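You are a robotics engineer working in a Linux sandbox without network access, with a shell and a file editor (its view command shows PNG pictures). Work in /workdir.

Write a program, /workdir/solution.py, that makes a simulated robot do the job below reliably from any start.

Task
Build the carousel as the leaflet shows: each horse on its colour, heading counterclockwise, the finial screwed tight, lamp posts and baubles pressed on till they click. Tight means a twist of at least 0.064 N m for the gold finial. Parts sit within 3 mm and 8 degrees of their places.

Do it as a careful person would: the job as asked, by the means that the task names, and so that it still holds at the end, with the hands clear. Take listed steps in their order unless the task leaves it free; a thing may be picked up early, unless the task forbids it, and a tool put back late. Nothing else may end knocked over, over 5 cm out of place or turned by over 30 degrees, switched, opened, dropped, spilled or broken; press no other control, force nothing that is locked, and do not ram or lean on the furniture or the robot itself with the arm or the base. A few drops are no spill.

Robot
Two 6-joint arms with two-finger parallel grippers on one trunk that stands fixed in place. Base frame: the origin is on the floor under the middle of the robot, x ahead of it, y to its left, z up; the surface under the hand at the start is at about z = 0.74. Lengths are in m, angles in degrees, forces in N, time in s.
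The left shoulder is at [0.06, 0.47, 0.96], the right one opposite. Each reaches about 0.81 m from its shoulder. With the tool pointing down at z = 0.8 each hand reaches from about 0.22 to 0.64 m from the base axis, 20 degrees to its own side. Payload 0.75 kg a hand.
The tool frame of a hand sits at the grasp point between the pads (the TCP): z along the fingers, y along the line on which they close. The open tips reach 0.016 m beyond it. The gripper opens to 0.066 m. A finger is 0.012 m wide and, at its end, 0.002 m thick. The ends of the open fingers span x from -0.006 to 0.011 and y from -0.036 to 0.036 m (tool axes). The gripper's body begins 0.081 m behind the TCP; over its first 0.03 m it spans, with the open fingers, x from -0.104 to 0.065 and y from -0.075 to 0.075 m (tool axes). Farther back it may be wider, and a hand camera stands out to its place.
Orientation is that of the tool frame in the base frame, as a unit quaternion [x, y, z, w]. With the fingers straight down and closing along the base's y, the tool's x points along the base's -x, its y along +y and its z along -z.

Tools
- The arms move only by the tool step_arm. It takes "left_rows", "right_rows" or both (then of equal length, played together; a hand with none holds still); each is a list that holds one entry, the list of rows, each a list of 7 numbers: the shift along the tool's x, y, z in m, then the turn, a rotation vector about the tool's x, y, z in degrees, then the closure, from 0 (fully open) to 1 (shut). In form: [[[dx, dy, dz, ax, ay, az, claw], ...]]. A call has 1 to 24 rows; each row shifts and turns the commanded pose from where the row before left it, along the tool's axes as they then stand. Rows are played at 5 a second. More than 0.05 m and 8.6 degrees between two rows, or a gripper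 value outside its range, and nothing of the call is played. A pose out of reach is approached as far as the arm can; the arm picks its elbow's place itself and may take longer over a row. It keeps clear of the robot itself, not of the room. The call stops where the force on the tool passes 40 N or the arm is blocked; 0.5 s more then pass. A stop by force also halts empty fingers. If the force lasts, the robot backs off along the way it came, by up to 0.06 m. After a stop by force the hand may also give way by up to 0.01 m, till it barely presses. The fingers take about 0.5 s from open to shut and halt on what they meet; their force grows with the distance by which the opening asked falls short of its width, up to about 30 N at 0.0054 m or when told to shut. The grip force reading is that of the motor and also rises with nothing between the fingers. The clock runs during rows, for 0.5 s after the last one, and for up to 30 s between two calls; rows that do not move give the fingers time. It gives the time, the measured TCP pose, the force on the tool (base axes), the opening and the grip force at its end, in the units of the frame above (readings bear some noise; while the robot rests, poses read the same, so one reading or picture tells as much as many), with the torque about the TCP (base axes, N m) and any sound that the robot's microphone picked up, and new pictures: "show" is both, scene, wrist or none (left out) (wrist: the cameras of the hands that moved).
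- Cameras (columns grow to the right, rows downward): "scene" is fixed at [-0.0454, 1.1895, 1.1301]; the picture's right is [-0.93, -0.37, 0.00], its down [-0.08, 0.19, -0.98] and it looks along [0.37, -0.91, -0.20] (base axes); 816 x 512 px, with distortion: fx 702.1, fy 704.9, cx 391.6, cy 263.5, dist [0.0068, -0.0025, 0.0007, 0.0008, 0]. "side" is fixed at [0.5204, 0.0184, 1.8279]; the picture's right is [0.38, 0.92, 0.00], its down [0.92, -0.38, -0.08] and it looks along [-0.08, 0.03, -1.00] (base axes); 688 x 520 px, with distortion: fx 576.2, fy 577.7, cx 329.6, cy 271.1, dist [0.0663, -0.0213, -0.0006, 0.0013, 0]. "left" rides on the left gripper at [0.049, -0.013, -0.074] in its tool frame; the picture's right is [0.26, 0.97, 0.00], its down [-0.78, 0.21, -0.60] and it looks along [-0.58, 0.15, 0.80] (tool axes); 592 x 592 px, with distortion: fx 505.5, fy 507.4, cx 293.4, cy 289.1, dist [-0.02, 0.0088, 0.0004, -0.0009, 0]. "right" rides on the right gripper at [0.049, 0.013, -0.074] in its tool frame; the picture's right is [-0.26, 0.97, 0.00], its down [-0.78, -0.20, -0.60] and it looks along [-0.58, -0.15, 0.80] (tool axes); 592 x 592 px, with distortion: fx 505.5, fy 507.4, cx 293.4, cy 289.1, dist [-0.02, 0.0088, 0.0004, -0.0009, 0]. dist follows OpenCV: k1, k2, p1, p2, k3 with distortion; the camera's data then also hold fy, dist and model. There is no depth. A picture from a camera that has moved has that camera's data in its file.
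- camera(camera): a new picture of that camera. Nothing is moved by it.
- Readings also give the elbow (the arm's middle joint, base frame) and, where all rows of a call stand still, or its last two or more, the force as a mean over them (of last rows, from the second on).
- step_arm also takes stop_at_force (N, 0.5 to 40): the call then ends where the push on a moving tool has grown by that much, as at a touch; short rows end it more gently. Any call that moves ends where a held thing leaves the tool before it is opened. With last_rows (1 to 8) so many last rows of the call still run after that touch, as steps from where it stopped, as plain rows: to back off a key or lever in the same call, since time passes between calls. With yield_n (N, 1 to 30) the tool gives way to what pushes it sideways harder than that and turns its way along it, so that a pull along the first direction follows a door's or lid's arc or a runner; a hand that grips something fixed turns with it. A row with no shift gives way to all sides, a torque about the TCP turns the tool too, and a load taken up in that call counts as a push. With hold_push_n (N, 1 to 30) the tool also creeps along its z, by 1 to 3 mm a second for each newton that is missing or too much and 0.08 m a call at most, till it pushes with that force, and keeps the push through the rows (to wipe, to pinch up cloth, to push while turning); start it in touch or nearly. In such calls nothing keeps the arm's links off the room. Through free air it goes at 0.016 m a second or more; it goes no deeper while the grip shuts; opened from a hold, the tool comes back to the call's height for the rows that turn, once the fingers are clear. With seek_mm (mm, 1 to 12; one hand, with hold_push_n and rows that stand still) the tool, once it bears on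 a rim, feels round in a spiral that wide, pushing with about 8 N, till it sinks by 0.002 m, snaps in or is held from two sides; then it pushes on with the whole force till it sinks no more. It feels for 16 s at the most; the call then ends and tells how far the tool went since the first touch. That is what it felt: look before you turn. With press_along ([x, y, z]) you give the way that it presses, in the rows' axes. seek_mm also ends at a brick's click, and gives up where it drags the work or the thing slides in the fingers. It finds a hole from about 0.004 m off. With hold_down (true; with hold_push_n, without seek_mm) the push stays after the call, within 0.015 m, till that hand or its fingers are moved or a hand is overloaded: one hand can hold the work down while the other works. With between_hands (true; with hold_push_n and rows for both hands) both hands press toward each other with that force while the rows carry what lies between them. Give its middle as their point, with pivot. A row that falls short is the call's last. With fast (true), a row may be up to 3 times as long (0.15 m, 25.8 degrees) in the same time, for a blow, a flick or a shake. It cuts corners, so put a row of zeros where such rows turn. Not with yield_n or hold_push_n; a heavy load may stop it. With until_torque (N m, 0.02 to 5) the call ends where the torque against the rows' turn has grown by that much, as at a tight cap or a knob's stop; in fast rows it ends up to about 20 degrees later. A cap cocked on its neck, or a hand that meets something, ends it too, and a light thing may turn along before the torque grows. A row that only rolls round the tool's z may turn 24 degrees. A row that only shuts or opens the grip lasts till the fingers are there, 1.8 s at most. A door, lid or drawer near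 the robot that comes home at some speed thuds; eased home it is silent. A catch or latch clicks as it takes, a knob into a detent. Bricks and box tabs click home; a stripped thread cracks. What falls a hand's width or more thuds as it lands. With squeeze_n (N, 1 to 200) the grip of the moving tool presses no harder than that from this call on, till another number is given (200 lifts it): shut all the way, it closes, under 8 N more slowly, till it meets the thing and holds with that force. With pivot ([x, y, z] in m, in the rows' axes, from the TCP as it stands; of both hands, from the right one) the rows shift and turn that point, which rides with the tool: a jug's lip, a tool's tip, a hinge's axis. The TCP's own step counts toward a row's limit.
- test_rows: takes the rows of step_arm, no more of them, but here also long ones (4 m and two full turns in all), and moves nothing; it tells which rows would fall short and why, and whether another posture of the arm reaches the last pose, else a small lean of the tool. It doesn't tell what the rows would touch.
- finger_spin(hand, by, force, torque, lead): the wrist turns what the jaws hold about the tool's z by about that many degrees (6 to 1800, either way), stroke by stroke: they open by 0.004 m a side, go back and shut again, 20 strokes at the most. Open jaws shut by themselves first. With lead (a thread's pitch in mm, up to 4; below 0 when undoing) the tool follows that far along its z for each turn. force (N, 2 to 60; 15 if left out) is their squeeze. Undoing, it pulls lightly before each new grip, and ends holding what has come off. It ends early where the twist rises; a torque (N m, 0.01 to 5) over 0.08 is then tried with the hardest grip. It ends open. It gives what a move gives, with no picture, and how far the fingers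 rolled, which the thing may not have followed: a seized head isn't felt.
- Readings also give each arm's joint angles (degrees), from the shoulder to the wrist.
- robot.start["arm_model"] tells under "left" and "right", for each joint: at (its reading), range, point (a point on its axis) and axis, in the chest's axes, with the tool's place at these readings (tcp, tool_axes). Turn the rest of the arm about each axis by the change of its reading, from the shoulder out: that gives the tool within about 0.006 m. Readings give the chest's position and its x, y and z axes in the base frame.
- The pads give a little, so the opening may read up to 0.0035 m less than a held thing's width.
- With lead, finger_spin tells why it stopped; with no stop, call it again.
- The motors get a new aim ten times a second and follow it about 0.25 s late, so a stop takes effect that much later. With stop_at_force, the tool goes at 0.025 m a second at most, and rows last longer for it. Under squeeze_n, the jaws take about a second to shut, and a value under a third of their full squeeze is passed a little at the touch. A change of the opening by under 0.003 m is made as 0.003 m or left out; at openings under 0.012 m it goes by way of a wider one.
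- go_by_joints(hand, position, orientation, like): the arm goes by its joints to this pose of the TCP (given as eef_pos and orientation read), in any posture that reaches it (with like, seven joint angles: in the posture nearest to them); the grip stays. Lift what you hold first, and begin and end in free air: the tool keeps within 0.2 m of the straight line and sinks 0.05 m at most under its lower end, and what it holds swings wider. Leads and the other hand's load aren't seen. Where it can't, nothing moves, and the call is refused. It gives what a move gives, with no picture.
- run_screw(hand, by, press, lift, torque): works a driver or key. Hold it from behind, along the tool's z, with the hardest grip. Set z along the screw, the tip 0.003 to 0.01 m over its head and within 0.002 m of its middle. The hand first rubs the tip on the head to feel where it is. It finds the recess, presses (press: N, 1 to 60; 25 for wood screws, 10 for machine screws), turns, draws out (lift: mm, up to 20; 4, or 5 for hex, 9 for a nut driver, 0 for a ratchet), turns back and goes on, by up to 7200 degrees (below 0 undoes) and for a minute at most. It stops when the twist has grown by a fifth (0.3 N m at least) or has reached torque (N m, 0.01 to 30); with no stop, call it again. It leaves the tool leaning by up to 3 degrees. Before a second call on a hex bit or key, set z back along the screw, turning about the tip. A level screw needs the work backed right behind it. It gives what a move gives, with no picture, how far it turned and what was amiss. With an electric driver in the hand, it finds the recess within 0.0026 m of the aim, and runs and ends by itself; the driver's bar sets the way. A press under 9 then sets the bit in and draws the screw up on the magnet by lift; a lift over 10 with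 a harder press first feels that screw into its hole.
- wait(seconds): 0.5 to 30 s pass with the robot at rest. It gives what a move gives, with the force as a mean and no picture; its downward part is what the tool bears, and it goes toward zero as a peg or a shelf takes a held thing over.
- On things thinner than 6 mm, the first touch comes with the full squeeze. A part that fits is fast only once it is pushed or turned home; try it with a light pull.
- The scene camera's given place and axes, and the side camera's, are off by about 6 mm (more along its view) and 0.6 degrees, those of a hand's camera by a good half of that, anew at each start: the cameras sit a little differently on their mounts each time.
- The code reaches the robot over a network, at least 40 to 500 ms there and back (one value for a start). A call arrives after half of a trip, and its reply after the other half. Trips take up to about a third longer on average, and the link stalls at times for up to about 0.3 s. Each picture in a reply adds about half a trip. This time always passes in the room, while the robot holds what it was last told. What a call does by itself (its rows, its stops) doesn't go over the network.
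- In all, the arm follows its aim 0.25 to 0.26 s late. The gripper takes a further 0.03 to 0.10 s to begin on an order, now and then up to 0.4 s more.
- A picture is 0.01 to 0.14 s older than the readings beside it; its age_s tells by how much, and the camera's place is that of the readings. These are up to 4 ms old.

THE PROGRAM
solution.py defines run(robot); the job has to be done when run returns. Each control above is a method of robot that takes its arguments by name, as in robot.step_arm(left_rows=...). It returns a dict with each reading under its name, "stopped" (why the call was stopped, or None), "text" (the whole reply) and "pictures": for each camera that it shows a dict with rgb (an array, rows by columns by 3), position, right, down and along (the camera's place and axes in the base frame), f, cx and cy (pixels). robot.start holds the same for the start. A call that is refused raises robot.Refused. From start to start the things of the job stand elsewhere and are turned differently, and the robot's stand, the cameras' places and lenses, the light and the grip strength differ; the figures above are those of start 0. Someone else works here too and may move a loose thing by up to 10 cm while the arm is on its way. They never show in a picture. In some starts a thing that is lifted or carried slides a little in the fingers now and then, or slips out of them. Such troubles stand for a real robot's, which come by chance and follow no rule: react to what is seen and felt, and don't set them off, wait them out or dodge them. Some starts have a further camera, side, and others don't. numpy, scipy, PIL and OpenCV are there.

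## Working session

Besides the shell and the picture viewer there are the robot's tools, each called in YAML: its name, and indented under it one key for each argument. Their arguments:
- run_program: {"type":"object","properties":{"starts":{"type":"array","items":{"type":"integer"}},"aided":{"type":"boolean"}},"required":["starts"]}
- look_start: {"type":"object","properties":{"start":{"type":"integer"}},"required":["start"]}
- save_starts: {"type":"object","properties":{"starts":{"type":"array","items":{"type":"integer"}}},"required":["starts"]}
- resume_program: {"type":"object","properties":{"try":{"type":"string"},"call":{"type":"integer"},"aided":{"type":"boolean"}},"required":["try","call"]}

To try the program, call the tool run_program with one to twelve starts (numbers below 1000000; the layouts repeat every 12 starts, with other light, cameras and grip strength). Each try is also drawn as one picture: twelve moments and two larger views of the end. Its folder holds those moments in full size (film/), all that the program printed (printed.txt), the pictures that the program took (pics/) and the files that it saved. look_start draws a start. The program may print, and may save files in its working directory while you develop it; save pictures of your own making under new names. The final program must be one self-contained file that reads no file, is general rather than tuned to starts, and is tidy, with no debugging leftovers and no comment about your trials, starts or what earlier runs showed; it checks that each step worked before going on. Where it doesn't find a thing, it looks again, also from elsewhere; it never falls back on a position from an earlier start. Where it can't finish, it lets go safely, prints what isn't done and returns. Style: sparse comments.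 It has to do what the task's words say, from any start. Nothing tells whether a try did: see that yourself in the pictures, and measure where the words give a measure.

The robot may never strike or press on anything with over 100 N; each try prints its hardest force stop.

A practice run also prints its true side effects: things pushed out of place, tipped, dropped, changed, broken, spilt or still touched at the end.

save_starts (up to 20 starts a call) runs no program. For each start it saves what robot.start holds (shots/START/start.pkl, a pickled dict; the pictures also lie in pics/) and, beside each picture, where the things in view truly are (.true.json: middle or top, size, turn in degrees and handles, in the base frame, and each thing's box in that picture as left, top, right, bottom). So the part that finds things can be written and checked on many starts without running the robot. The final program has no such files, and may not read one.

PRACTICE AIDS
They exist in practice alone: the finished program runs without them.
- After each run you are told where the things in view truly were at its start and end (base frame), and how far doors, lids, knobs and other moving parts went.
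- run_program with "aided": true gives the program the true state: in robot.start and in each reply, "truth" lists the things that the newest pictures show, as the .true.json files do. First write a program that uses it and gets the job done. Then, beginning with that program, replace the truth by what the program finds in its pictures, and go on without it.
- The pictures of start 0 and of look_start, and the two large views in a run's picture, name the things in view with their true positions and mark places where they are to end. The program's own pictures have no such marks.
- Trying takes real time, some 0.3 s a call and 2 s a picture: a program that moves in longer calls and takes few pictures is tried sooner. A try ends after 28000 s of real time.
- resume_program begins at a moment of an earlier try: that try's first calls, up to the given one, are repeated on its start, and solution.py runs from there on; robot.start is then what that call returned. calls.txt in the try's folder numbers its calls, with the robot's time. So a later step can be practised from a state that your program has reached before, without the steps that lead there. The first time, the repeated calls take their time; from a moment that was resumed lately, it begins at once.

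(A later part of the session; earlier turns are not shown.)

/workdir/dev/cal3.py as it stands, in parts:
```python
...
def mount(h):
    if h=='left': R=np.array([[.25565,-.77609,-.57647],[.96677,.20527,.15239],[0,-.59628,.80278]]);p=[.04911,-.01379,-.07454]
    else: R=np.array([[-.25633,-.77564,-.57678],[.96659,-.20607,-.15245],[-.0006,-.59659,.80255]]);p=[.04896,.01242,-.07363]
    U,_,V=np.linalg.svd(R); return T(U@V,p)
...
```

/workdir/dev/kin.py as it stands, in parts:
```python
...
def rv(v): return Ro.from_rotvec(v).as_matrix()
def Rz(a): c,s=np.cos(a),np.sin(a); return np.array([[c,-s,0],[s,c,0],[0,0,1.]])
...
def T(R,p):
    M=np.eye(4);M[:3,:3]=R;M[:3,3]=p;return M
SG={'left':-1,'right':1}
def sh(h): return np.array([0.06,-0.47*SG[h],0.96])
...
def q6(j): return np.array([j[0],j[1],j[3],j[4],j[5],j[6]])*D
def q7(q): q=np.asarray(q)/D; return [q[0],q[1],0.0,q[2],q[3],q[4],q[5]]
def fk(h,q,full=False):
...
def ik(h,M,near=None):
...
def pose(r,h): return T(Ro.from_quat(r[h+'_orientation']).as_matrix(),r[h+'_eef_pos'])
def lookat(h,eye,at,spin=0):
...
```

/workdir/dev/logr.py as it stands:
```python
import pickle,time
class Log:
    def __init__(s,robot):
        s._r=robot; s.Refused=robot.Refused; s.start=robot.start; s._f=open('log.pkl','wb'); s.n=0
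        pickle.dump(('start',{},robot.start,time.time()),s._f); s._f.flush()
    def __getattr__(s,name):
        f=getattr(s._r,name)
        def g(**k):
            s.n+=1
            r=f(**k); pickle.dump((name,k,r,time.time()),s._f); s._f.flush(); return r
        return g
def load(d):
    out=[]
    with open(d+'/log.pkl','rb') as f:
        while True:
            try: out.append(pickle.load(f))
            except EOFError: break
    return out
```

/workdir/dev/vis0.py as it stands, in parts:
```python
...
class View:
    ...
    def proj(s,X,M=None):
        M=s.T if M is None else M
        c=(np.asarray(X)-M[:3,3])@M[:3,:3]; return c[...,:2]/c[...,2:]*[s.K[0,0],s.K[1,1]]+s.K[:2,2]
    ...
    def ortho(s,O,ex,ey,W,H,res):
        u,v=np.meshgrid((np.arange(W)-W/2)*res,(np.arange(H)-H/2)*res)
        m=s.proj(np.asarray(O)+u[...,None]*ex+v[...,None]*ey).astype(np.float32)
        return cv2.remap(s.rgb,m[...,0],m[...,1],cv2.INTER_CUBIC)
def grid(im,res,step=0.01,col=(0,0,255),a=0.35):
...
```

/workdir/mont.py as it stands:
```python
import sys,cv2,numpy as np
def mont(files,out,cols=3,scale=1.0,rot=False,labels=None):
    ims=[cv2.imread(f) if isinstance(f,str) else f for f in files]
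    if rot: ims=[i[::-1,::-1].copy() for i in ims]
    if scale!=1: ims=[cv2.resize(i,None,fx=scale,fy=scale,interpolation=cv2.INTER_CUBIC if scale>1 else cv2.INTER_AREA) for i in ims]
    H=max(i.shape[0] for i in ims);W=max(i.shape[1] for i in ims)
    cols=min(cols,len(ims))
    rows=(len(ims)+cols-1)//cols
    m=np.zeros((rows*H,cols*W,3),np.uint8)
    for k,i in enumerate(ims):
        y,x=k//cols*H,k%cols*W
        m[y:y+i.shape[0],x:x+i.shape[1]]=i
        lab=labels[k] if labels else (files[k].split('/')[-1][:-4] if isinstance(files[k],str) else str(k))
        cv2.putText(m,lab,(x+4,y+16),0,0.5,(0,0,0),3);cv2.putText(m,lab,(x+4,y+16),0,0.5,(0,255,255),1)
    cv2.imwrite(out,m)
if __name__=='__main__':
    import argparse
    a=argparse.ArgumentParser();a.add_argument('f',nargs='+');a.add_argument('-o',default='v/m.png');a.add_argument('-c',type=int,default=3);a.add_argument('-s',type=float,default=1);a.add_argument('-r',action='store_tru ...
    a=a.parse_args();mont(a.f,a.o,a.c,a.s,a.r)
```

```bash
cd /workdir/dev
python3 - <<'EOF'
from kin import *
from logr import load
np.set_printoptions(suppress=True,linewidth=200,precision=2)
L=load('../runs/004_start4'); h='right'
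i=max(k for k,l in enumerate(L) if l[0]=='go_by_joints')
cmd=T(Ro.from_quat(L[i][1]['orientation']).as_matrix(),L[i][1]['position']); c0=cmd.copy(); t=0
for name,k,r,_ in L[i:i+50]:
    if name=='step_arm':
        for row in k['right_rows'][0]: cmd=cmd@T(np.eye(3),row[:3])
    q=q6(r[h+'_joint angles']); qc=ik(h,cmd,q); P=pose(r,h)
    J=fk(h,q,True)[1]; tau=J.T@np.r_[r[h+'_contact_force'],r[h+'_moment']]
    print((np.linalg.inv(c0)@cmd)[:3,3]*1000,(np.linalg.inv(c0)@P)[:3,3]*1000,'dq',(q-qc)/D,'tau',tau,round(r['time_s']-t,1)); t=r['time_s']
print(q/D)
EOF
```

```text
[0. 0. 0.] [10.02 -2.43  9.56] dq [-0.36  0.5   1.17  0.44 -0.15  0.31] tau [-0.39  0.93  3.1   0.07  2.09  0.11] 121.7
[2. 0. 0.] [ 9.34 -2.94  9.55] dq [-0.27  0.97  0.24  0.06  0.2   0.27] tau [-0.44 -0.45 -0.36 -0.01 -0.16  0.09] 1.0
[4. 0. 0.] [10.88 -2.88 10.82] dq [-0.29  1.34 -0.27 -0.02  0.55  0.23] tau [-0.02 -1.28 -1.74  0.03 -0.87  0.03] 1.0
[ 6. -0.  0.] [14.59 -2.97 14.27] dq [-0.3   1.7  -0.28  0.    0.5   0.18] tau [ 0.09 -0.65 -2.32  0.05 -1.54  0.04] 1.1
[ 8. -0.  0.] [19.46 -3.   18.18] dq [-0.32  2.05 -0.18  0.02  0.44  0.14] tau [-0.7  -0.41 -2.78 -0.19 -1.95  0.01] 1.0
[10. -0.  0.] [23.36 -2.79 20.77] dq [-0.23  2.4  -0.16  0.05  0.47  0.1 ] tau [-0.73  0.37 -2.82 -0.18 -2.21 -0.  ] 1.1
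[12. -0.  0.] [25.46 -3.04 20.46] dq [-0.25  2.35 -0.04  0.07  0.4   0.06] tau [ 0.35 -0.3  -3.19  0.11 -2.31  0.01] 1.0
[10. -0.  0.] [26.37 -2.83 20.36] dq [-0.23  1.9   0.84  0.05  0.17  0.1 ] tau [-0.03  1.36  1.13  0.03  0.34 -0.02] 1.0
[ 8. -0.  0.] [22.5  -2.78 17.09] dq [-0.22  1.55  0.82  0.02  0.24  0.14] tau [-0.47  1.74  2.03 -0.07  0.92  0.03] 1.1
[ 6. -0.  0.] [17.95 -2.7  13.36] dq [-0.2   1.2   0.72  0.    0.2   0.18] tau [0.21 1.44 2.7  0.13 1.57 0.02] 1.0
[4. 0. 0.] [15.14 -2.72 10.7 ] dq [-0.19  0.84  0.93 -0.02  0.15  0.23] tau [-0.48  1.12  2.83 -0.1   1.79 -0.01] 1.1
[2. 0. 0.] [11.52 -2.44  8.75] dq [-0.17  0.67  0.84 -0.04  0.3   0.27] tau [0.01 0.66 2.98 0.07 2.09 0.03] 1.0
[0. 0. 0.] [10.43 -2.62  9.15] dq [-0.16  0.5   1.17 -0.06  0.05  0.31] tau [-0.23  0.79  3.14 -0.02  2.18 -0.01] 1.1
[-2.  0. -0.] [ 7.36 -2.53  8.92] dq [-0.14  0.62  0.81 -0.08  0.19  0.35] tau [-0.36  0.9   3.45 -0.08  2.43  0.01] 1.0
[-4.  0. -0.] [ 6.3  -2.44  8.98] dq [-0.13  0.53  0.97 -0.1   0.12  0.39] tau [ 0.58  0.59  3.17  0.17  2.33 -0.02] 1.0
[-6. -0. -0.] [ 4.15 -2.36  8.55] dq [-0.11  0.44  1.14 -0.12  0.14  0.43] tau [-0.09  0.44  2.93  0.04  2.22  0.09] 1.1
[-8. -0. -0.] [ 1.74 -2.19  9.89] dq [-0.1   0.74  0.82 -0.14  0.16  0.47] tau [0.37 1.03 3.44 0.1  2.41 0.03] 1.0
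[-10.  -0.  -0.] [-0.34 -2.26  9.32] dq [-0.09  0.63  0.92 -0.16  0.07  0.5 ] tau [-0.28  0.75  3.12 -0.03  2.28  0.03] 1.1
[-12.  -0.  -0.] [-2.07 -1.76  9.35] dq [-0.07  0.51  1.03 -0.18  0.18  0.54] tau [-0.17  0.97  3.06 -0.01  2.22  0.04] 1.0
[-10.  -0.  -0.] [-3.21 -1.74  9.44] dq [-0.09  1.03  0.02 -0.16  0.37  0.5 ] tau [-0.75 -1.15 -1.43 -0.2  -0.69  0.06] 1.0
[-8. -0. -0.] [ 0.78 -1.91 13.32] dq [-0.1   1.44  0.02 -0.14  0.36  0.47] tau [ 0.18 -1.4  -2.52  0.02 -1.51  0.03] 1.1
[-6. -0. -0.] [ 4.74 -2.17 16.66] dq [-0.11  1.84 -0.06 -0.12  0.34  0.43] tau [-0.52 -0.54 -2.44 -0.13 -1.77  0.07] 1.0
[-4.  0. -0.] [ 7.46 -2.16 19.14] dq [-0.13  2.23 -0.33 -0.1   0.52  0.39] tau [-0.24 -0.35 -2.85 -0.11 -2.17 -0.  ] 1.1
[-2.  0. -0.] [11.96 -2.2  21.9 ] dq [-0.14  2.42  0.01 -0.08  0.29  0.35] tau [-0.1  -0.04 -3.05 -0.05 -2.43  0.02] 1.0
[0. 0. 0.] [13.84 -2.22 21.57] dq [-0.16  2.4  -0.03 -0.06  0.35  0.31] tau [-0.92 -0.37 -3.27 -0.27 -2.43 -0.  ] 1.1
[0. 2. 0.] [13.83 -0.45 21.36] dq [-0.18  2.36  0.03  0.05  0.31  0.04] tau [ 0.06  0.26 -2.03  0.   -1.77 -0.03] 1.0
[0. 4. 0.] [14.11  1.15 21.12] dq [-0.19  2.33  0.1   0.06  0.28 -0.12] tau [-0.18  0.36 -2.09 -0.06 -1.85 -0.05] 1.0
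[-0.  6.  0.] [14.02  3.51 21.27] dq [-0.21  2.29  0.17  0.08  0.24 -0.09] tau [-0.41  0.72 -1.82 -0.13 -1.78 -0.03] 1.1
[-0.  8.  0.] [14.11  5.56 21.22] dq [-0.23  2.25  0.24  0.09  0.19 -0.15] tau [ 0.19  0.83 -1.78  0.01 -1.79 -0.05] 1.0
[-0. 10.  0.] [14.43  7.38 21.19] dq [-0.25  2.2   0.32  0.    0.15 -0.11] tau [-0.45  0.28 -2.25 -0.15 -1.9  -0.05] 1.0
[-0. 12.  0.] [14.55  8.93 21.13] dq [-0.26  2.16  0.4   0.01  0.11 -0.07] tau [-0.59  0.65 -1.24 -0.18 -1.24 -0.05] 1.1
[-0. 10.  0.] [14.99  9.03 21.04] dq [-0.05  2.2   0.32 -0.1   0.35  0.19] tau [ 0.26  1.35 -0.15  0.05 -0.62 -0.02] 1.0
[-0.  8.  0.] [15.06  9.09 21.  ] dq [ 0.17  2.25  0.24 -0.11  0.39  0.35] tau [ 0.23  0.73 -1.08  0.09 -1.12  0.06] 1.0
[-0.  6.  0.] [14.98  8.89 21.04] dq [ 0.39  2.29  0.17 -0.12  0.44  0.51] tau [ 0.9   0.19 -2.07  0.25 -1.68  0.08] 1.1
[0. 4. 0.] [14.73  6.35 21.04] dq [ 0.31  2.33  0.1  -0.14  0.48  0.48] tau [ 0.6   0.35 -1.91  0.14 -1.63  0.05] 1.0
[0. 2. 0.] [14.26  4.69 21.05] dq [ 0.32  2.36  0.03 -0.15  0.41  0.54] tau [ 0.51  0.12 -3.    0.1  -2.43  0.03] 1.1
[0. 0. 0.] [14.15  3.07 21.32] dq [ 0.34  2.4   0.07 -0.16  0.35  0.61] tau [ 0.86  0.21 -2.3   0.2  -1.88  0.06] 1.0
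[ 0. -2.  0.] [14.49  0.36 21.6 ] dq [ 0.26  2.33  0.21 -0.18  0.18  0.57] tau [ 0.35 -0.27 -3.32  0.04 -2.53  0.05] 1.1
[-0. -4.  0.] [14.69 -1.71 21.62] dq [ 0.28  2.36  0.16 -0.19  0.22  0.54] tau [ 0.27  0.34 -2.21  0.04 -1.92  0.05] 1.0
[ 0. -6.  0.] [14.52 -3.83 21.69] dq [ 0.3   2.39  0.1  -0.2   0.25  0.5 ] tau [ 0.27  0.5  -2.24  0.06 -1.99  0.05] 1.0
[-0. -8.  0.] [14.01 -5.71 21.49] dq [ 0.32  2.32  0.05 -0.22  0.27  0.47] tau [ 0.49  0.54 -1.9   0.05 -1.74  0.01] 1.1
[ -0. -10.   0.] [14.04 -7.55 21.59] dq [ 0.33  2.35  0.01 -0.23  0.3   0.53] tau [ 0.75  0.61 -1.95  0.22 -1.82  0.07] 1.0
[ -0. -12.   0.] [13.99 -9.26 21.5 ] dq [ 0.35  2.37 -0.04 -0.25  0.33  0.5 ] tau [ 0.65  1.15 -1.66  0.17 -1.78  0.05] 1.1
[ -0. -10.   0.] [13.79 -9.32 21.26] dq [ 0.13  2.35  0.01 -0.13  0.3   0.23] tau [ 0.54 -0.06 -2.82  0.11 -2.24  0.  ] 1.0
[-0. -8.  0.] [13.95 -9.26 21.41] dq [-0.08  2.32  0.05 -0.02  0.27  0.07] tau [-0.72 -0.34 -3.35 -0.22 -2.51 -0.04] 1.0
[ 0. -6.  0.] [13.84 -8.76 21.24] dq [-0.2   2.29  0.1  -0.    0.25 -0.1 ] tau [-0.17 -0.22 -3.05 -0.04 -2.4  -0.02] 1.1
[-0. -4.  0.] [14.23 -6.73 21.17] dq [-0.22  2.26  0.16  0.01  0.32 -0.16] tau [ 0.17  0.27 -1.75  0.02 -1.56 -0.06] 1.0
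[ 0. -2.  0.] [14.27 -4.97 21.04] dq [-0.24  2.23  0.21  0.02  0.28 -0.13] tau [-0.32  0.25 -2.16 -0.14 -1.86 -0.04] 1.1
[0. 0. 0.] [14.91 -2.75 20.96] dq [-0.26  2.2   0.27  0.04  0.35 -0.09] tau [ 0.09  1.57  0.11  0.02 -0.52 -0.05] 1.0
[0. 0. 2.] [14.66 -2.73 21.08] dq [-0.25  1.92  0.42  0.04  0.38 -0.09] tau [ 0.14  0.65 -0.77  0.04 -0.8  -0.04] 1.0
[44.  39.7 64.4 -2.2 53.7  5.1]
```

```bash
cd /workdir/dev
cat > tray0.py <<'EOF'
from deck0 import *
A=pickle.load(open('cal004.pkl','rb')); B=pickle.load(open('cal004b.pkl','rb'))
V=[]
for b in B:
    a=[a for a in A if a['start']==b['start'] and a['r']['time_s']==b['r']['time_s']][0]
    v=View.__new__(View); v.K=a['K']; v.rgb=a['rgb']; v.T=b['T'].copy(); v.T[:3,3]-=b['C']; v.start=b['start']; v.h=b['h']; V.append(v)
del A
def mosaic(views,O,ex,ey,W,H,res,full=False):
    S=[]
    for v in views:
        im=v.ortho(O,np.array(ex),np.array(ey),W,H,res).astype(np.float32)
        m=cv2.erode((im.max(2)>48).astype(np.uint8),np.ones((5,5)))>0
        if m.mean()<.02: continue
        im[~m]=np.nan; S.append(im)
    S=np.array(S,np.float16)
    return np.nan_to_num(np.nanmedian(S,0)).astype(np.uint8)
if __name__=='__main__':
    import warnings; warnings.simplefilter('ignore')
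    for z in np.arange(-.041,-.031,.001):
        m=mosaic(V[::2],[-.025,-.145,z],[1,0,0],[0,-1,0],240,80,.0005); print(round(z,4),np.mean(np.gradient(m.astype(float).mean(2))[0]**2).round(2), end='; ')
    m=mosaic(V[::2],[0,0,-.036],[0,-1,0],[-1,0,0],1500,620,.0005)
    cv2.imwrite('../v/m2.png',grid(m,.0005,.02)[...,::-1])
EOF
time python3 tray0.py
```

```text
-0.041 2.26; -0.04 2.64; -0.039 3.31; -0.038 3.44; -0.037 2.99; -0.036 2.78; -0.035 2.68; -0.034 2.34; -0.033 2.07; -0.032 1.86; -0.031 1.68; 
real	0m23.311s
user	0m20.325s
sys	0m3.565s
```

View /workdir/v/m2.png

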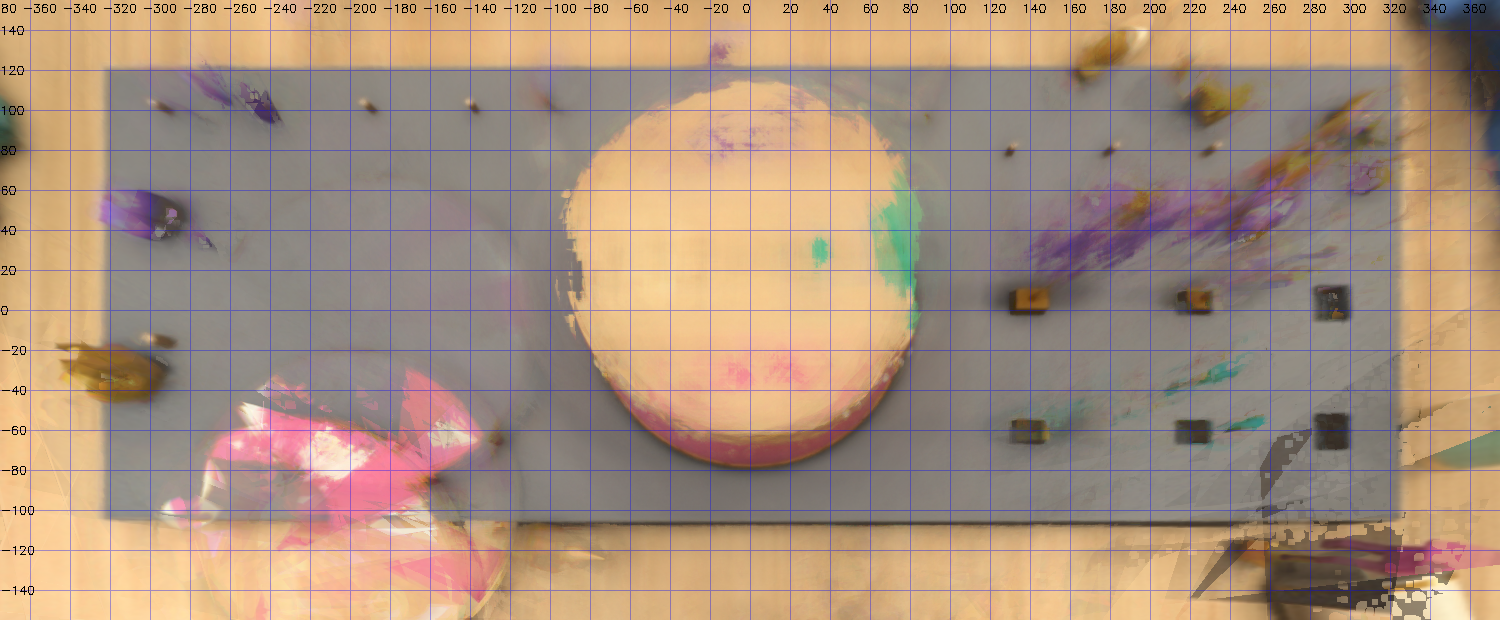

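```bash
cd /workdir/dev; cat > prof.py <<'EOF'
from tray0 import *
import sys; sys.path.insert(0,'..')
from mont import mont
def best(start,P,n,cnt=1,margin=.02):
    c=[]
    for v in V:
        if v.start not in start: continue
        uv=v.proj(P+np.array([[0,0,margin],[0,0,-margin],[0,margin,0],[0,-margin,0]])); d=v.T[:3,3]-P; r=np.linalg.norm(d)
        if (uv<3).any() or (uv>588).any() or (v.T[:3,2]@d>0): continue
        if min(v.rgb[int(b),int(a)].max() for a,b in uv)<50: continue
        c.append((n(d/r)/r,v))
    c.sort(key=lambda t:-t[0]); return [v for _,v in c[:cnt]]
if __name__=='__main__':
    ims=[]
    for st,P in (('4',[-.06-.006,-.14,0]),('0',[.005-.006,-.14,0]),('1',[.005-.006,-.14,0])):
        P=np.array(P)
        for v in best(st,P,lambda d:d[0]**2*(d[0]<0),1 if st!='4' else 2,.035):
            ims.append(grid(v.ortho(P,np.array([0,-1,0]),np.array([0,0,-1]),560,800,.000125),.000125,.005,a=.25)[...,::-1].copy()); print(v.T[:3,3]-P)
    mont(ims[:3],'../v/m.png',3)
EOF
python3 prof.py
```

```text
[-0.11536003  0.07760517  0.23166465]
[-0.09198473  0.20005725  0.1782189 ]
[-0.20807118  0.04317786  0.16437942]
[-0.15991211 -0.02614086  0.17047817]
```

View /workdir/v/m.png

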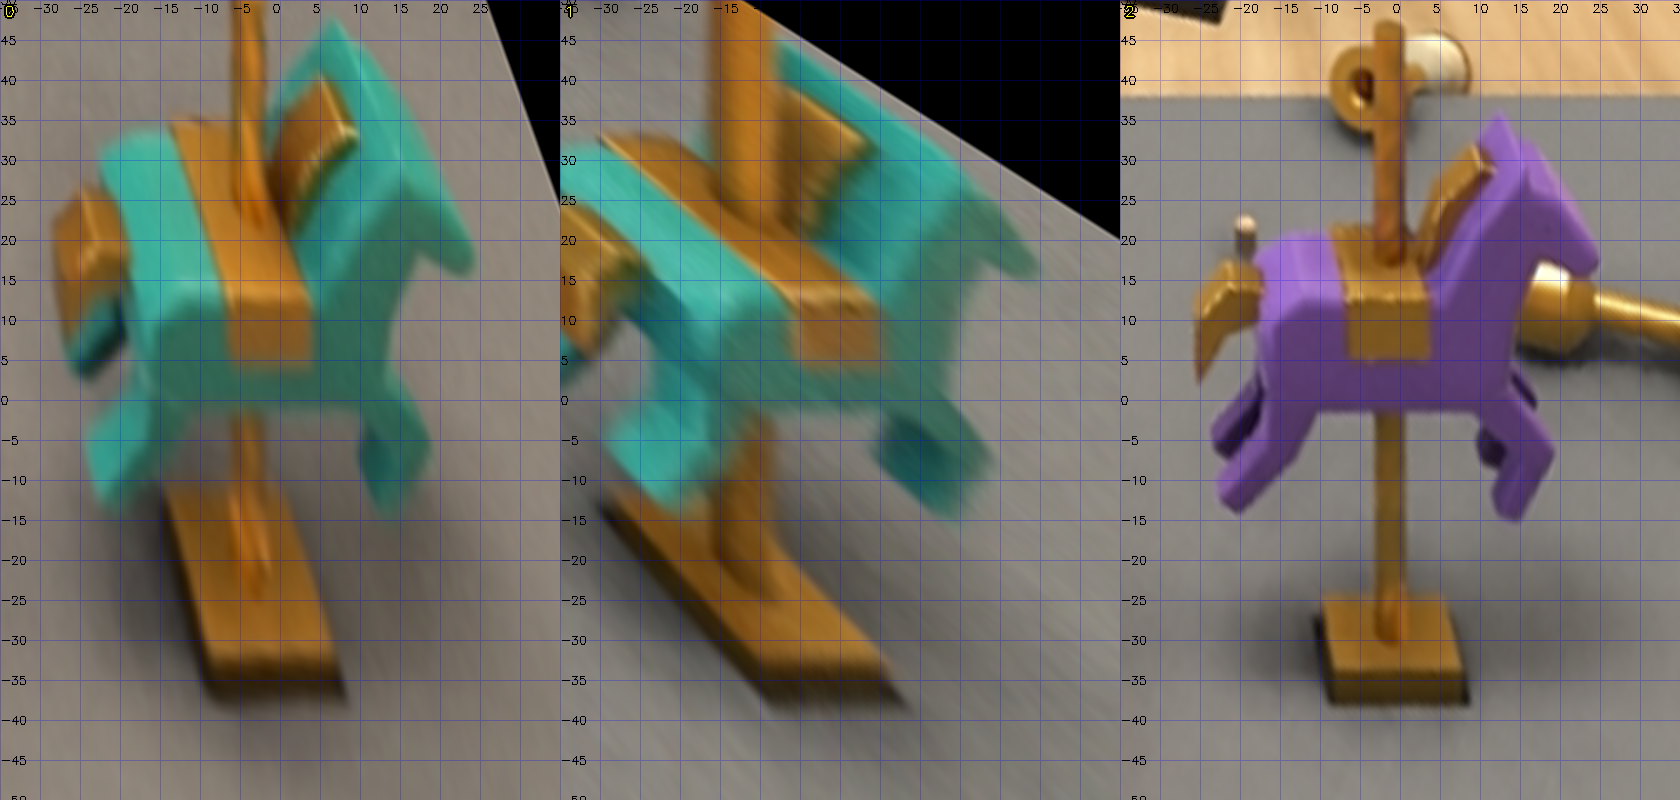

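```bash
cd /workdir/dev
python3 - <<'EOF'
from cal3 import *
np.set_printoptions(suppress=True,linewidth=200,precision=3)
for h in SG:
    oo=[o for o in O if o['h']==h]
    e=np.array([(np.linalg.inv(fk(h,q6(o['r'][h+'_joint angles'])))@pose(o['r'],h))[:3,3] for o in oo])*1e3; print('fk-pose',e.mean(0),e.std(0))
    e=np.array([(o['q']-q6(o['r'][h+'_joint angles']))/D for o in oo]); print('dq',e.mean(0),e.std(0))
    e=np.array([((o['T0']@np.linalg.inv(mount(h)))-pose(o['r'],h))[:3,3] for o in oo])*1e3; print('cam-pose',e.mean(0),e.std(0))
# per start calibration dump
cal={}
for key in sorted({(o['start'],o['h']) for o in O}):
    oo=[o for o in O if (o['start'],o['h'])==key]; h=key[1]; pr=np.r_[[.04]*6,[.003]*3,[.006]*3,[.005]*3,[.01]*2]
    def cam(x,q):
        B=T(rv([*x[15:17],0]),sh(h)+x[12:15])@T(np.eye(3),-sh(h)); return B@fk(h,q+x[:6])@mount(h)@T(rv(x[9:12]),x[6:9])
    for o in oo: o['T'][2,3]+=.008
    W=[np.linalg.inv(np.linalg.cholesky(o['cov']+np.diag([1.5e-4]*3+[.0005]*3)**2)) for o in oo]
    def res(x): return np.r_[np.concatenate([w@np.r_[(cam(x,o['q'])-o['T'])[:3,3],Ro.from_matrix(cam(x,o['q'])[:3,:3]@o['T'][:3,:3].T).as_rotvec()] for w,o in zip(W,oo)]),x/pr]
    r=least_squares(res,np.zeros(17),x_scale=pr); cal[key]=r.x; print(key,r.x[:6]/D,r.x[6:9]*1e3,r.x[9:12]/D,r.x[12:15]*1e3,r.x[15:]/D)
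pickle.dump((cal,{h:mount(h) for h in SG}),open('calx.pkl','wb'))
EOF
cat > calarm.py <<'EOF'
from kin import *
import pickle
CAL,MNT=pickle.load(open('/workdir/dev/calx.pkl','rb'))
Y0={'0':.1,'4':0,'1':-.1}
class CA:
    def __init__(s,start,h):
        s.h=h; x=s.x=CAL[start,h]; s.B=T(np.eye(3),[-.525,-Y0[start],-.79])@T(rv([*x[15:17],0]),sh(h)+x[12:15])@T(np.eye(3),-sh(h)); s.M=MNT[h]@T(rv(x[9:12]),x[6:9])
    def tool(s,q): return s.B@fk(s.h,q+s.x[:6])
    def ik(s,M,near=None):
        q=ik(s.h,np.linalg.inv(s.B)@M,near); return None if q is None else q-s.x[:6]
    def qpic(s,v,r): return ik(s.h,v.T0@np.linalg.inv(MNT[s.h]),q6(r[s.h+'_joint angles']))
    def q(s,r): return ik(s.h,pose(r,s.h),q6(r[s.h+'_joint angles']))
EOF
cat > ../solution.py <<'EOF'
import sys; sys.path.insert(0,'/workdir/dev')
from calarm import *
from logr import Log
def run(robot):
    robot=Log(robot); th=robot.start['truth']
    st={-0.045:'0',-0.145:'4',-0.245:'1'}[[t for t in th if t['name']=='purple horse'][0]['centre'][1]]
    A={h:CA(st,h) for h in SG}; O=np.array([.525,Y0[st],.79])
    def goq(h,q):
        M=fk(h,q)
        try: robot.go_by_joints(hand=h,position=list(M[:3,3]),orientation=list(Ro.from_matrix(M[:3,:3]).as_quat()),like=q7(q)); return True
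        except robot.Refused as e: print('refused',e); return False
    def go(h,M):
        M=M.copy(); M[:3,3]-=O; q=A[h].ik(M)
        if q is None: print('unreach',M[:3,3]); return False
        return goq(h,q-np.array([0,1,.5,0,.3,0])*D)
    def pic(h,c=0,n=1): return robot.step_arm(**{h+'_rows':[[[0]*6+[c]]*n]},show='wrist')
    def park(h): go(h,T(tool(0,0),[0.33,-0.5*SG[h],1.05]))
    def close(h,P,az,lean,back,up,roll=0):
        R=tool(az,lean,roll); P=np.array(P); d=Rz(az*D)[:,0]
        p=P-d*back+[0,0,up]
        go(h,T(R,p+[0,0,.1])); go(h,T(R,p)); pic(h); go(h,T(R,p+[0,0,.1]))
    park('left'); park('right')
    if st=='4':
        for h in SG:
            go(h,T(tool(0,0),[0.33,-0.52*SG[h],.86]))
            for c in (0,.2,.35,.5,.65,.75,.8,.9,1,0): pic(h,c,3)
            park(h)
        go('right',lookat('right',np.array([.40,-.13,1.20]),[.45,.16,.98]))
        for c in (0,.8):
            for roll in range(-150,151,30) if c==0 else range(150,-151,-60):
                go('left',T(tool(-25,70,roll),[.55,.13,.97])); robot.step_arm(left_rows=[[[0]*6+[c]]*2],right_rows=[[[0]*7]*2]); robot.camera(camera='right')
        park('left'); park('right')
    if st=='0':
        close('right',[.474,-.33,.765],10,35,.02,.035)
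        close('right',[.53,-.195,.797],30,35,.02,.06)
        close('right',[.31,-.138,.784],83,35,.02,.06)
        close('right',[.578,-.155,.759],30,25,.0,.10)
        park('right')
        close('left',[.627,.343,.763],-12,45,.0,.03)
        close('left',[.572,.396,.76],0,0,-.02,.05)
        close('left',[.572,.396,.76],0,20,.0,.04,150)
        close('left',[.605,.199,.759],-25,20,.0,.05)
        close('left',[.404,.19,.752],-25,0,.02,.06,90)
        close('left',[.404,.19,.752],-25,20,.0,.07,150)
        close('left',[.39,.314,.772],-25,30,.06,.07)
        close('left',[.39,.314,.772],-25,0,.02,.15)
    if st=='1':
        close('right',[.355,-.412,.757],20,20,.02,.10,160)
        close('right',[.355,-.412,.757],110,0,.04,.06)
        close('right',[.355,-.412,.757],-70,0,.04,.06)
        close('right',[.462,-.452,.765],0,45,.03,.04)
        close('right',[.462,-.452,.765],0,20,.0,.09,160)
        close('right',[.318,-.239,.784],-18,40,.03,.06)
        close('right',[.629,-.318,.759],15,25,.0,.04,160)
        close('right',[.606,-.402,.759],15,20,.0,.04)
        close('right',[.53,-.245,.789],10,50,.0,.07)
        park('right')
        close('left',[.427,.092,.775],-45,50,.06,.055)
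        close('left',[.427,.092,.775],-45,30,.0,.15,160)
        close('left',[.498,.212,.764],-35,20,.0,.06,160)
        close('left',[.498,.212,.764],-35,40,.0,.04)
EOF
```

```text
left [[ 2.5565e-01 -7.7609e-01 -5.7647e-01  4.9110e-02]
 [ 9.6677e-01  2.0527e-01  1.5239e-01 -1.3790e-02]
 [ 6.0000e-05 -5.9628e-01  8.0278e-01 -7.4540e-02]] 0.00112458446639837 0.0007922874369242616
right [[-2.5633e-01 -7.7564e-01 -5.7678e-01  4.8960e-02]
 [ 9.6659e-01 -2.0607e-01 -1.5245e-01  1.2420e-02]
 [-6.2000e-04 -5.9659e-01  8.0255e-01 -7.3630e-02]] 0.0010061891503433213 0.0010541470345928061
fk-pose [ 0.231  0.054 -0.231] [0.3   0.297 0.305]
dq [-0.002 -0.1    0.131 -0.009 -0.051  0.051] [0.032 0.06  0.102 0.066 0.086 0.063]
cam-pose [-0.034 -0.008 -0.021] [0.174 0.171 0.149]
fk-pose [ 0.202 -0.016 -0.204] [0.288 0.326 0.306]
dq [-0.008 -0.102  0.136  0.006 -0.057  0.055] [0.035 0.053 0.087 0.066 0.053 0.046]
cam-pose [-0.009 -0.009 -0.013] [0.169 0.142 0.154]
('0', 'left') [-0.43   0.401  0.204  1.365  1.172  0.755] [ 0.837  1.687 -0.378] [-0.023  0.052  0.005] [ 4.872  1.43  -0.523] [-0.128 -0.504]
('0', 'right') [ 1.008  0.03  -0.532 -3.262  2.346  2.609] [-0.086  3.905  1.101] [ 0.155 -0.013  0.066] [6.2   1.3   2.854] [-0.592  0.298]
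('1', 'left') [-0.097 -0.198 -0.027  0.302  1.651 -0.988] [1.554 1.062 1.21 ] [0.055 0.12  0.095] [5.711 1.029 0.141] [0.012 0.271]
('1', 'right') [ 0.219 -0.336 -0.154 -0.673 -1.884  0.757] [ 1.848  3.062 -2.8  ] [-0.115  0.329  0.239] [-7.042  0.404  0.716] [-0.241  0.415]
('4', 'left') [-1.244 -0.506 -0.159  3.858  0.667 -0.96 ] [2.81  0.584 1.876] [0.091 0.172 0.114] [ 1.553  3.539 -1.006] [-0.191  0.49 ]
('4', 'right') [ 0.509  0.162 -0.159 -1.872  2.012 -3.151] [ 0.065 -0.237  3.687] [ 0.129  0.071 -0.036] [6.029 1.924 1.666] [-0.365 -0.032]
```

run_program:
  starts: [0,4,1]
  aided: true

```text
start 0: the program ran to its end; ended at 79 s after 51 calls; force stops 0; side effects: none; picture: runs/005_start0/film.png
truly, at the start (base frame, m): pink horse middle [0.371, -0.019, 0.784], turned 127.0 degrees; teal horse middle [0.383, 0.048, 0.784], turned -172.0 degrees; purple horse middle [0.53, -0.045, 0.789], turned -90.0 degrees; white horse middle [0.31, -0.138, 0.784], turned 173.0 degrees; lower column middle [0.474, -0.33, 0.765], turned -93.0 degrees; upper column middle [0.53, -0.195, 0.797], turned -90.0 degrees; striped canopy middle [0.39, 0.314, 0.772], turned -11.0 degrees; lamp post middle [0.653, -0.068, 0.753], turned -6.0 degrees; lamp post middle [0.578, -0.094, 0.759], turned -20.0 degrees; lamp post middle [0.605, 0.199, 0.759], turned -74.0 degrees; lamp post middle [0.578, -0.155, 0.759], turned 57.0 degrees; gold finial middle [0.404, 0.19, 0.752], turned 78.0 degrees; purple bauble middle [0.572, 0.396, 0.76], turned 142.0 degrees; purple bauble middle [0.627, 0.343, 0.763], turned -90.0 degrees; purple bauble middle [0.629, 0.073, 0.76], turned -143.0 degrees; purple bauble middle [0.666, 0.113, 0.748], turned -91.0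 degrees
truly, at the end (base frame, m): pink horse middle [0.371, -0.019, 0.784], turned 127.0 degrees; teal horse middle [0.383, 0.048, 0.784], turned -172.0 degrees; purple horse middle [0.53, -0.045, 0.789], turned -90.0 degrees; white horse middle [0.31, -0.138, 0.784], turned 173.0 degrees; lower column middle [0.474, -0.33, 0.765], turned -93.0 degrees; upper column middle [0.53, -0.195, 0.797], turned -90.0 degrees; striped canopy middle [0.39, 0.314, 0.772], turned -11.0 degrees; lamp post middle [0.653, -0.068, 0.753], turned -6.0 degrees; lamp post middle [0.578, -0.094, 0.759], turned -20.0 degrees; lamp post middle [0.605, 0.199, 0.759], turned -74.0 degrees; lamp post middle [0.578, -0.155, 0.759], turned 57.0 degrees; gold finial middle [0.404, 0.19, 0.752], turned 78.0 degrees; purple bauble middle [0.572, 0.396, 0.76], turned 142.0 degrees; purple bauble middle [0.627, 0.343, 0.763], turned -90.0 degrees; purple bauble middle [0.629, 0.073, 0.76], turned -143.0 degrees; purple bauble middle [0.666, 0.113, 0.748], turned -91.0 degrees

start 4: the program ran to its end; ended at 97 s after 79 calls; force stops 0; side effects: none; picture: runs/005_start4/film.png
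truly, at the start (base frame, m): pink horse middle [0.403, -0.268, 0.784], turned 68.0 degrees; teal horse middle [0.465, -0.145, 0.789], turned -90.0 degrees; purple horse middle [0.53, -0.145, 0.789], turned -90.0 degrees; white horse middle [0.53, -0.23, 0.789], turned -90.0 degrees; lower column middle [0.329, -0.373, 0.765], turned -146.0 degrees; upper column middle [0.341, -0.063, 0.792], turned 151.0 degrees; striped canopy middle [0.51, 0.18, 0.775], turned -90.0 degrees; lamp post middle [0.656, -0.185, 0.753], turned -60.0 degrees; lamp post middle [0.625, -0.068, 0.759], turned -22.0 degrees; lamp post middle [0.64, -0.222, 0.759], turned -74.0 degrees; lamp post middle [0.615, -0.302, 0.759], turned -3.0 degrees; gold finial middle [0.475, 0.308, 0.764], turned -32.0 degrees; purple bauble middle [0.611, 0.281, 0.76], turned 17.0 degrees; purple bauble middle [0.564, 0.297, 0.76], turned 66.0 degrees; purple bauble middle [0.682, 0.232, 0.748], turned 82.0 degrees; purple bauble middle [0.637, 0.094, 0.76], turned -37.0 degrees
truly, at the end (base frame, m): pink horse middle [0.403, -0.268, 0.784], turned 68.0 degrees; teal horse middle [0.465, -0.145, 0.789], turned -90.0 degrees; purple horse middle [0.53, -0.145, 0.789], turned -90.0 degrees; white horse middle [0.53, -0.23, 0.789], turned -90.0 degrees; lower column middle [0.329, -0.373, 0.765], turned -146.0 degrees; upper column middle [0.341, -0.063, 0.792], turned 151.0 degrees; striped canopy middle [0.51, 0.18, 0.775], turned -90.0 degrees; lamp post middle [0.656, -0.185, 0.753], turned -60.0 degrees; lamp post middle [0.625, -0.068, 0.759], turned -22.0 degrees; lamp post middle [0.64, -0.222, 0.759], turned -74.0 degrees; lamp post middle [0.615, -0.302, 0.759], turned -3.0 degrees; gold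 finial middle [0.475, 0.308, 0.764], turned -32.0 degrees; purple bauble middle [0.611, 0.281, 0.76], turned 17.0 degrees; purple bauble middle [0.564, 0.297, 0.76], turned 66.0 degrees; purple bauble middle [0.682, 0.232, 0.748], turned 82.0 degrees; purple bauble middle [0.637, 0.094, 0.76], turned -37.0 degrees
unreach [-0.11491884 -0.06092831  0.35366642]

start 1: the program ran to its end; ended at 97 s after 55 calls; force stops 0; side effects: none; picture: runs/005_start1/film.png
truly, at the start (base frame, m): pink horse middle [0.318, -0.239, 0.784], turned -108.0 degrees; teal horse middle [0.355, -0.107, 0.784], turned 8.0 degrees; purple horse middle [0.53, -0.245, 0.789], turned -90.0 degrees; white horse middle [0.325, -0.159, 0.784], turned -109.0 degrees; lower column middle [0.462, -0.452, 0.765], turned -54.0 degrees; upper column middle [0.355, -0.412, 0.757], turned -67.0 degrees; striped canopy middle [0.427, 0.092, 0.775], turned 3.0 degrees; lamp post middle [0.629, -0.318, 0.759], turned -18.0 degrees; lamp post middle [0.676, -0.306, 0.747], turned 38.0 degrees; lamp post middle [0.642, -0.192, 0.759], turned 58.0 degrees; lamp post middle [0.606, -0.402, 0.759], turned -65.0 degrees; gold finial middle [0.498, 0.212, 0.764], turned -125.0 degrees; purple bauble middle [0.565, 0.167, 0.76], turned 21.0 degrees; purple bauble middle [0.629, 0.172, 0.76], turned 72.0 degrees; purple bauble middle [0.638, -0.081, 0.76], turned -20.0 degrees; purple bauble middle [0.602, 0.09, 0.76], turned -58.0 degrees
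truly, at the end (base frame, m): pink horse middle [0.318, -0.239, 0.784], turned -108.0 degrees; teal horse middle [0.355, -0.107, 0.784], turned 8.0 degrees; purple horse middle [0.53, -0.245, 0.789], turned -90.0 degrees; white horse middle [0.325, -0.159, 0.784], turned -109.0 degrees; lower column middle [0.462, -0.452, 0.765], turned -54.0 degrees; upper column middle [0.355, -0.412, 0.757], turned -67.0 degrees; striped canopy middle [0.427, 0.092, 0.775], turned 3.0 degrees; lamp post middle [0.629, -0.318, 0.759], turned -18.0 degrees; lamp post middle [0.676, -0.306, 0.747], turned 38.0 degrees; lamp post middle [0.642, -0.192, 0.759], turned 58.0 degrees; lamp post middle [0.606, -0.402, 0.759], turned -65.0 degrees; gold finial middle [0.498, 0.212, 0.764], turned -125.0 degrees; purple bauble middle [0.565, 0.167, 0.76], turned 21.0 degrees; purple bauble middle [0.629, 0.172, 0.76], turned 72.0 degrees; purple bauble middle [0.638, -0.081, 0.76], turned -20.0 degrees; purple bauble middle [0.602, 0.09, 0.76], turned -58.0 degrees
```

```bash
cd /workdir
cd dev; python3 - <<'EOF'
from logr import load
import sys; sys.path.insert(0,'..')
from mont import mont
ims=[p['rgb'][...,::-1] for d in '01' for l in load('../runs/005_start'+d)[1:] for p in l[2].get('pictures',{}).values()]
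mont(ims,'../v/m.png',7,.42,True)
ims=[p['rgb'][...,::-1] for d in '4' for l in load('../runs/005_start'+d)[1:] for p in l[2].get('pictures',{}).values()]
mont(ims[:10:2]+ims[11:20:2]+ims[20:31],'../v/m2.png',7,.42,True)
EOF
```

```text
(no output)
```

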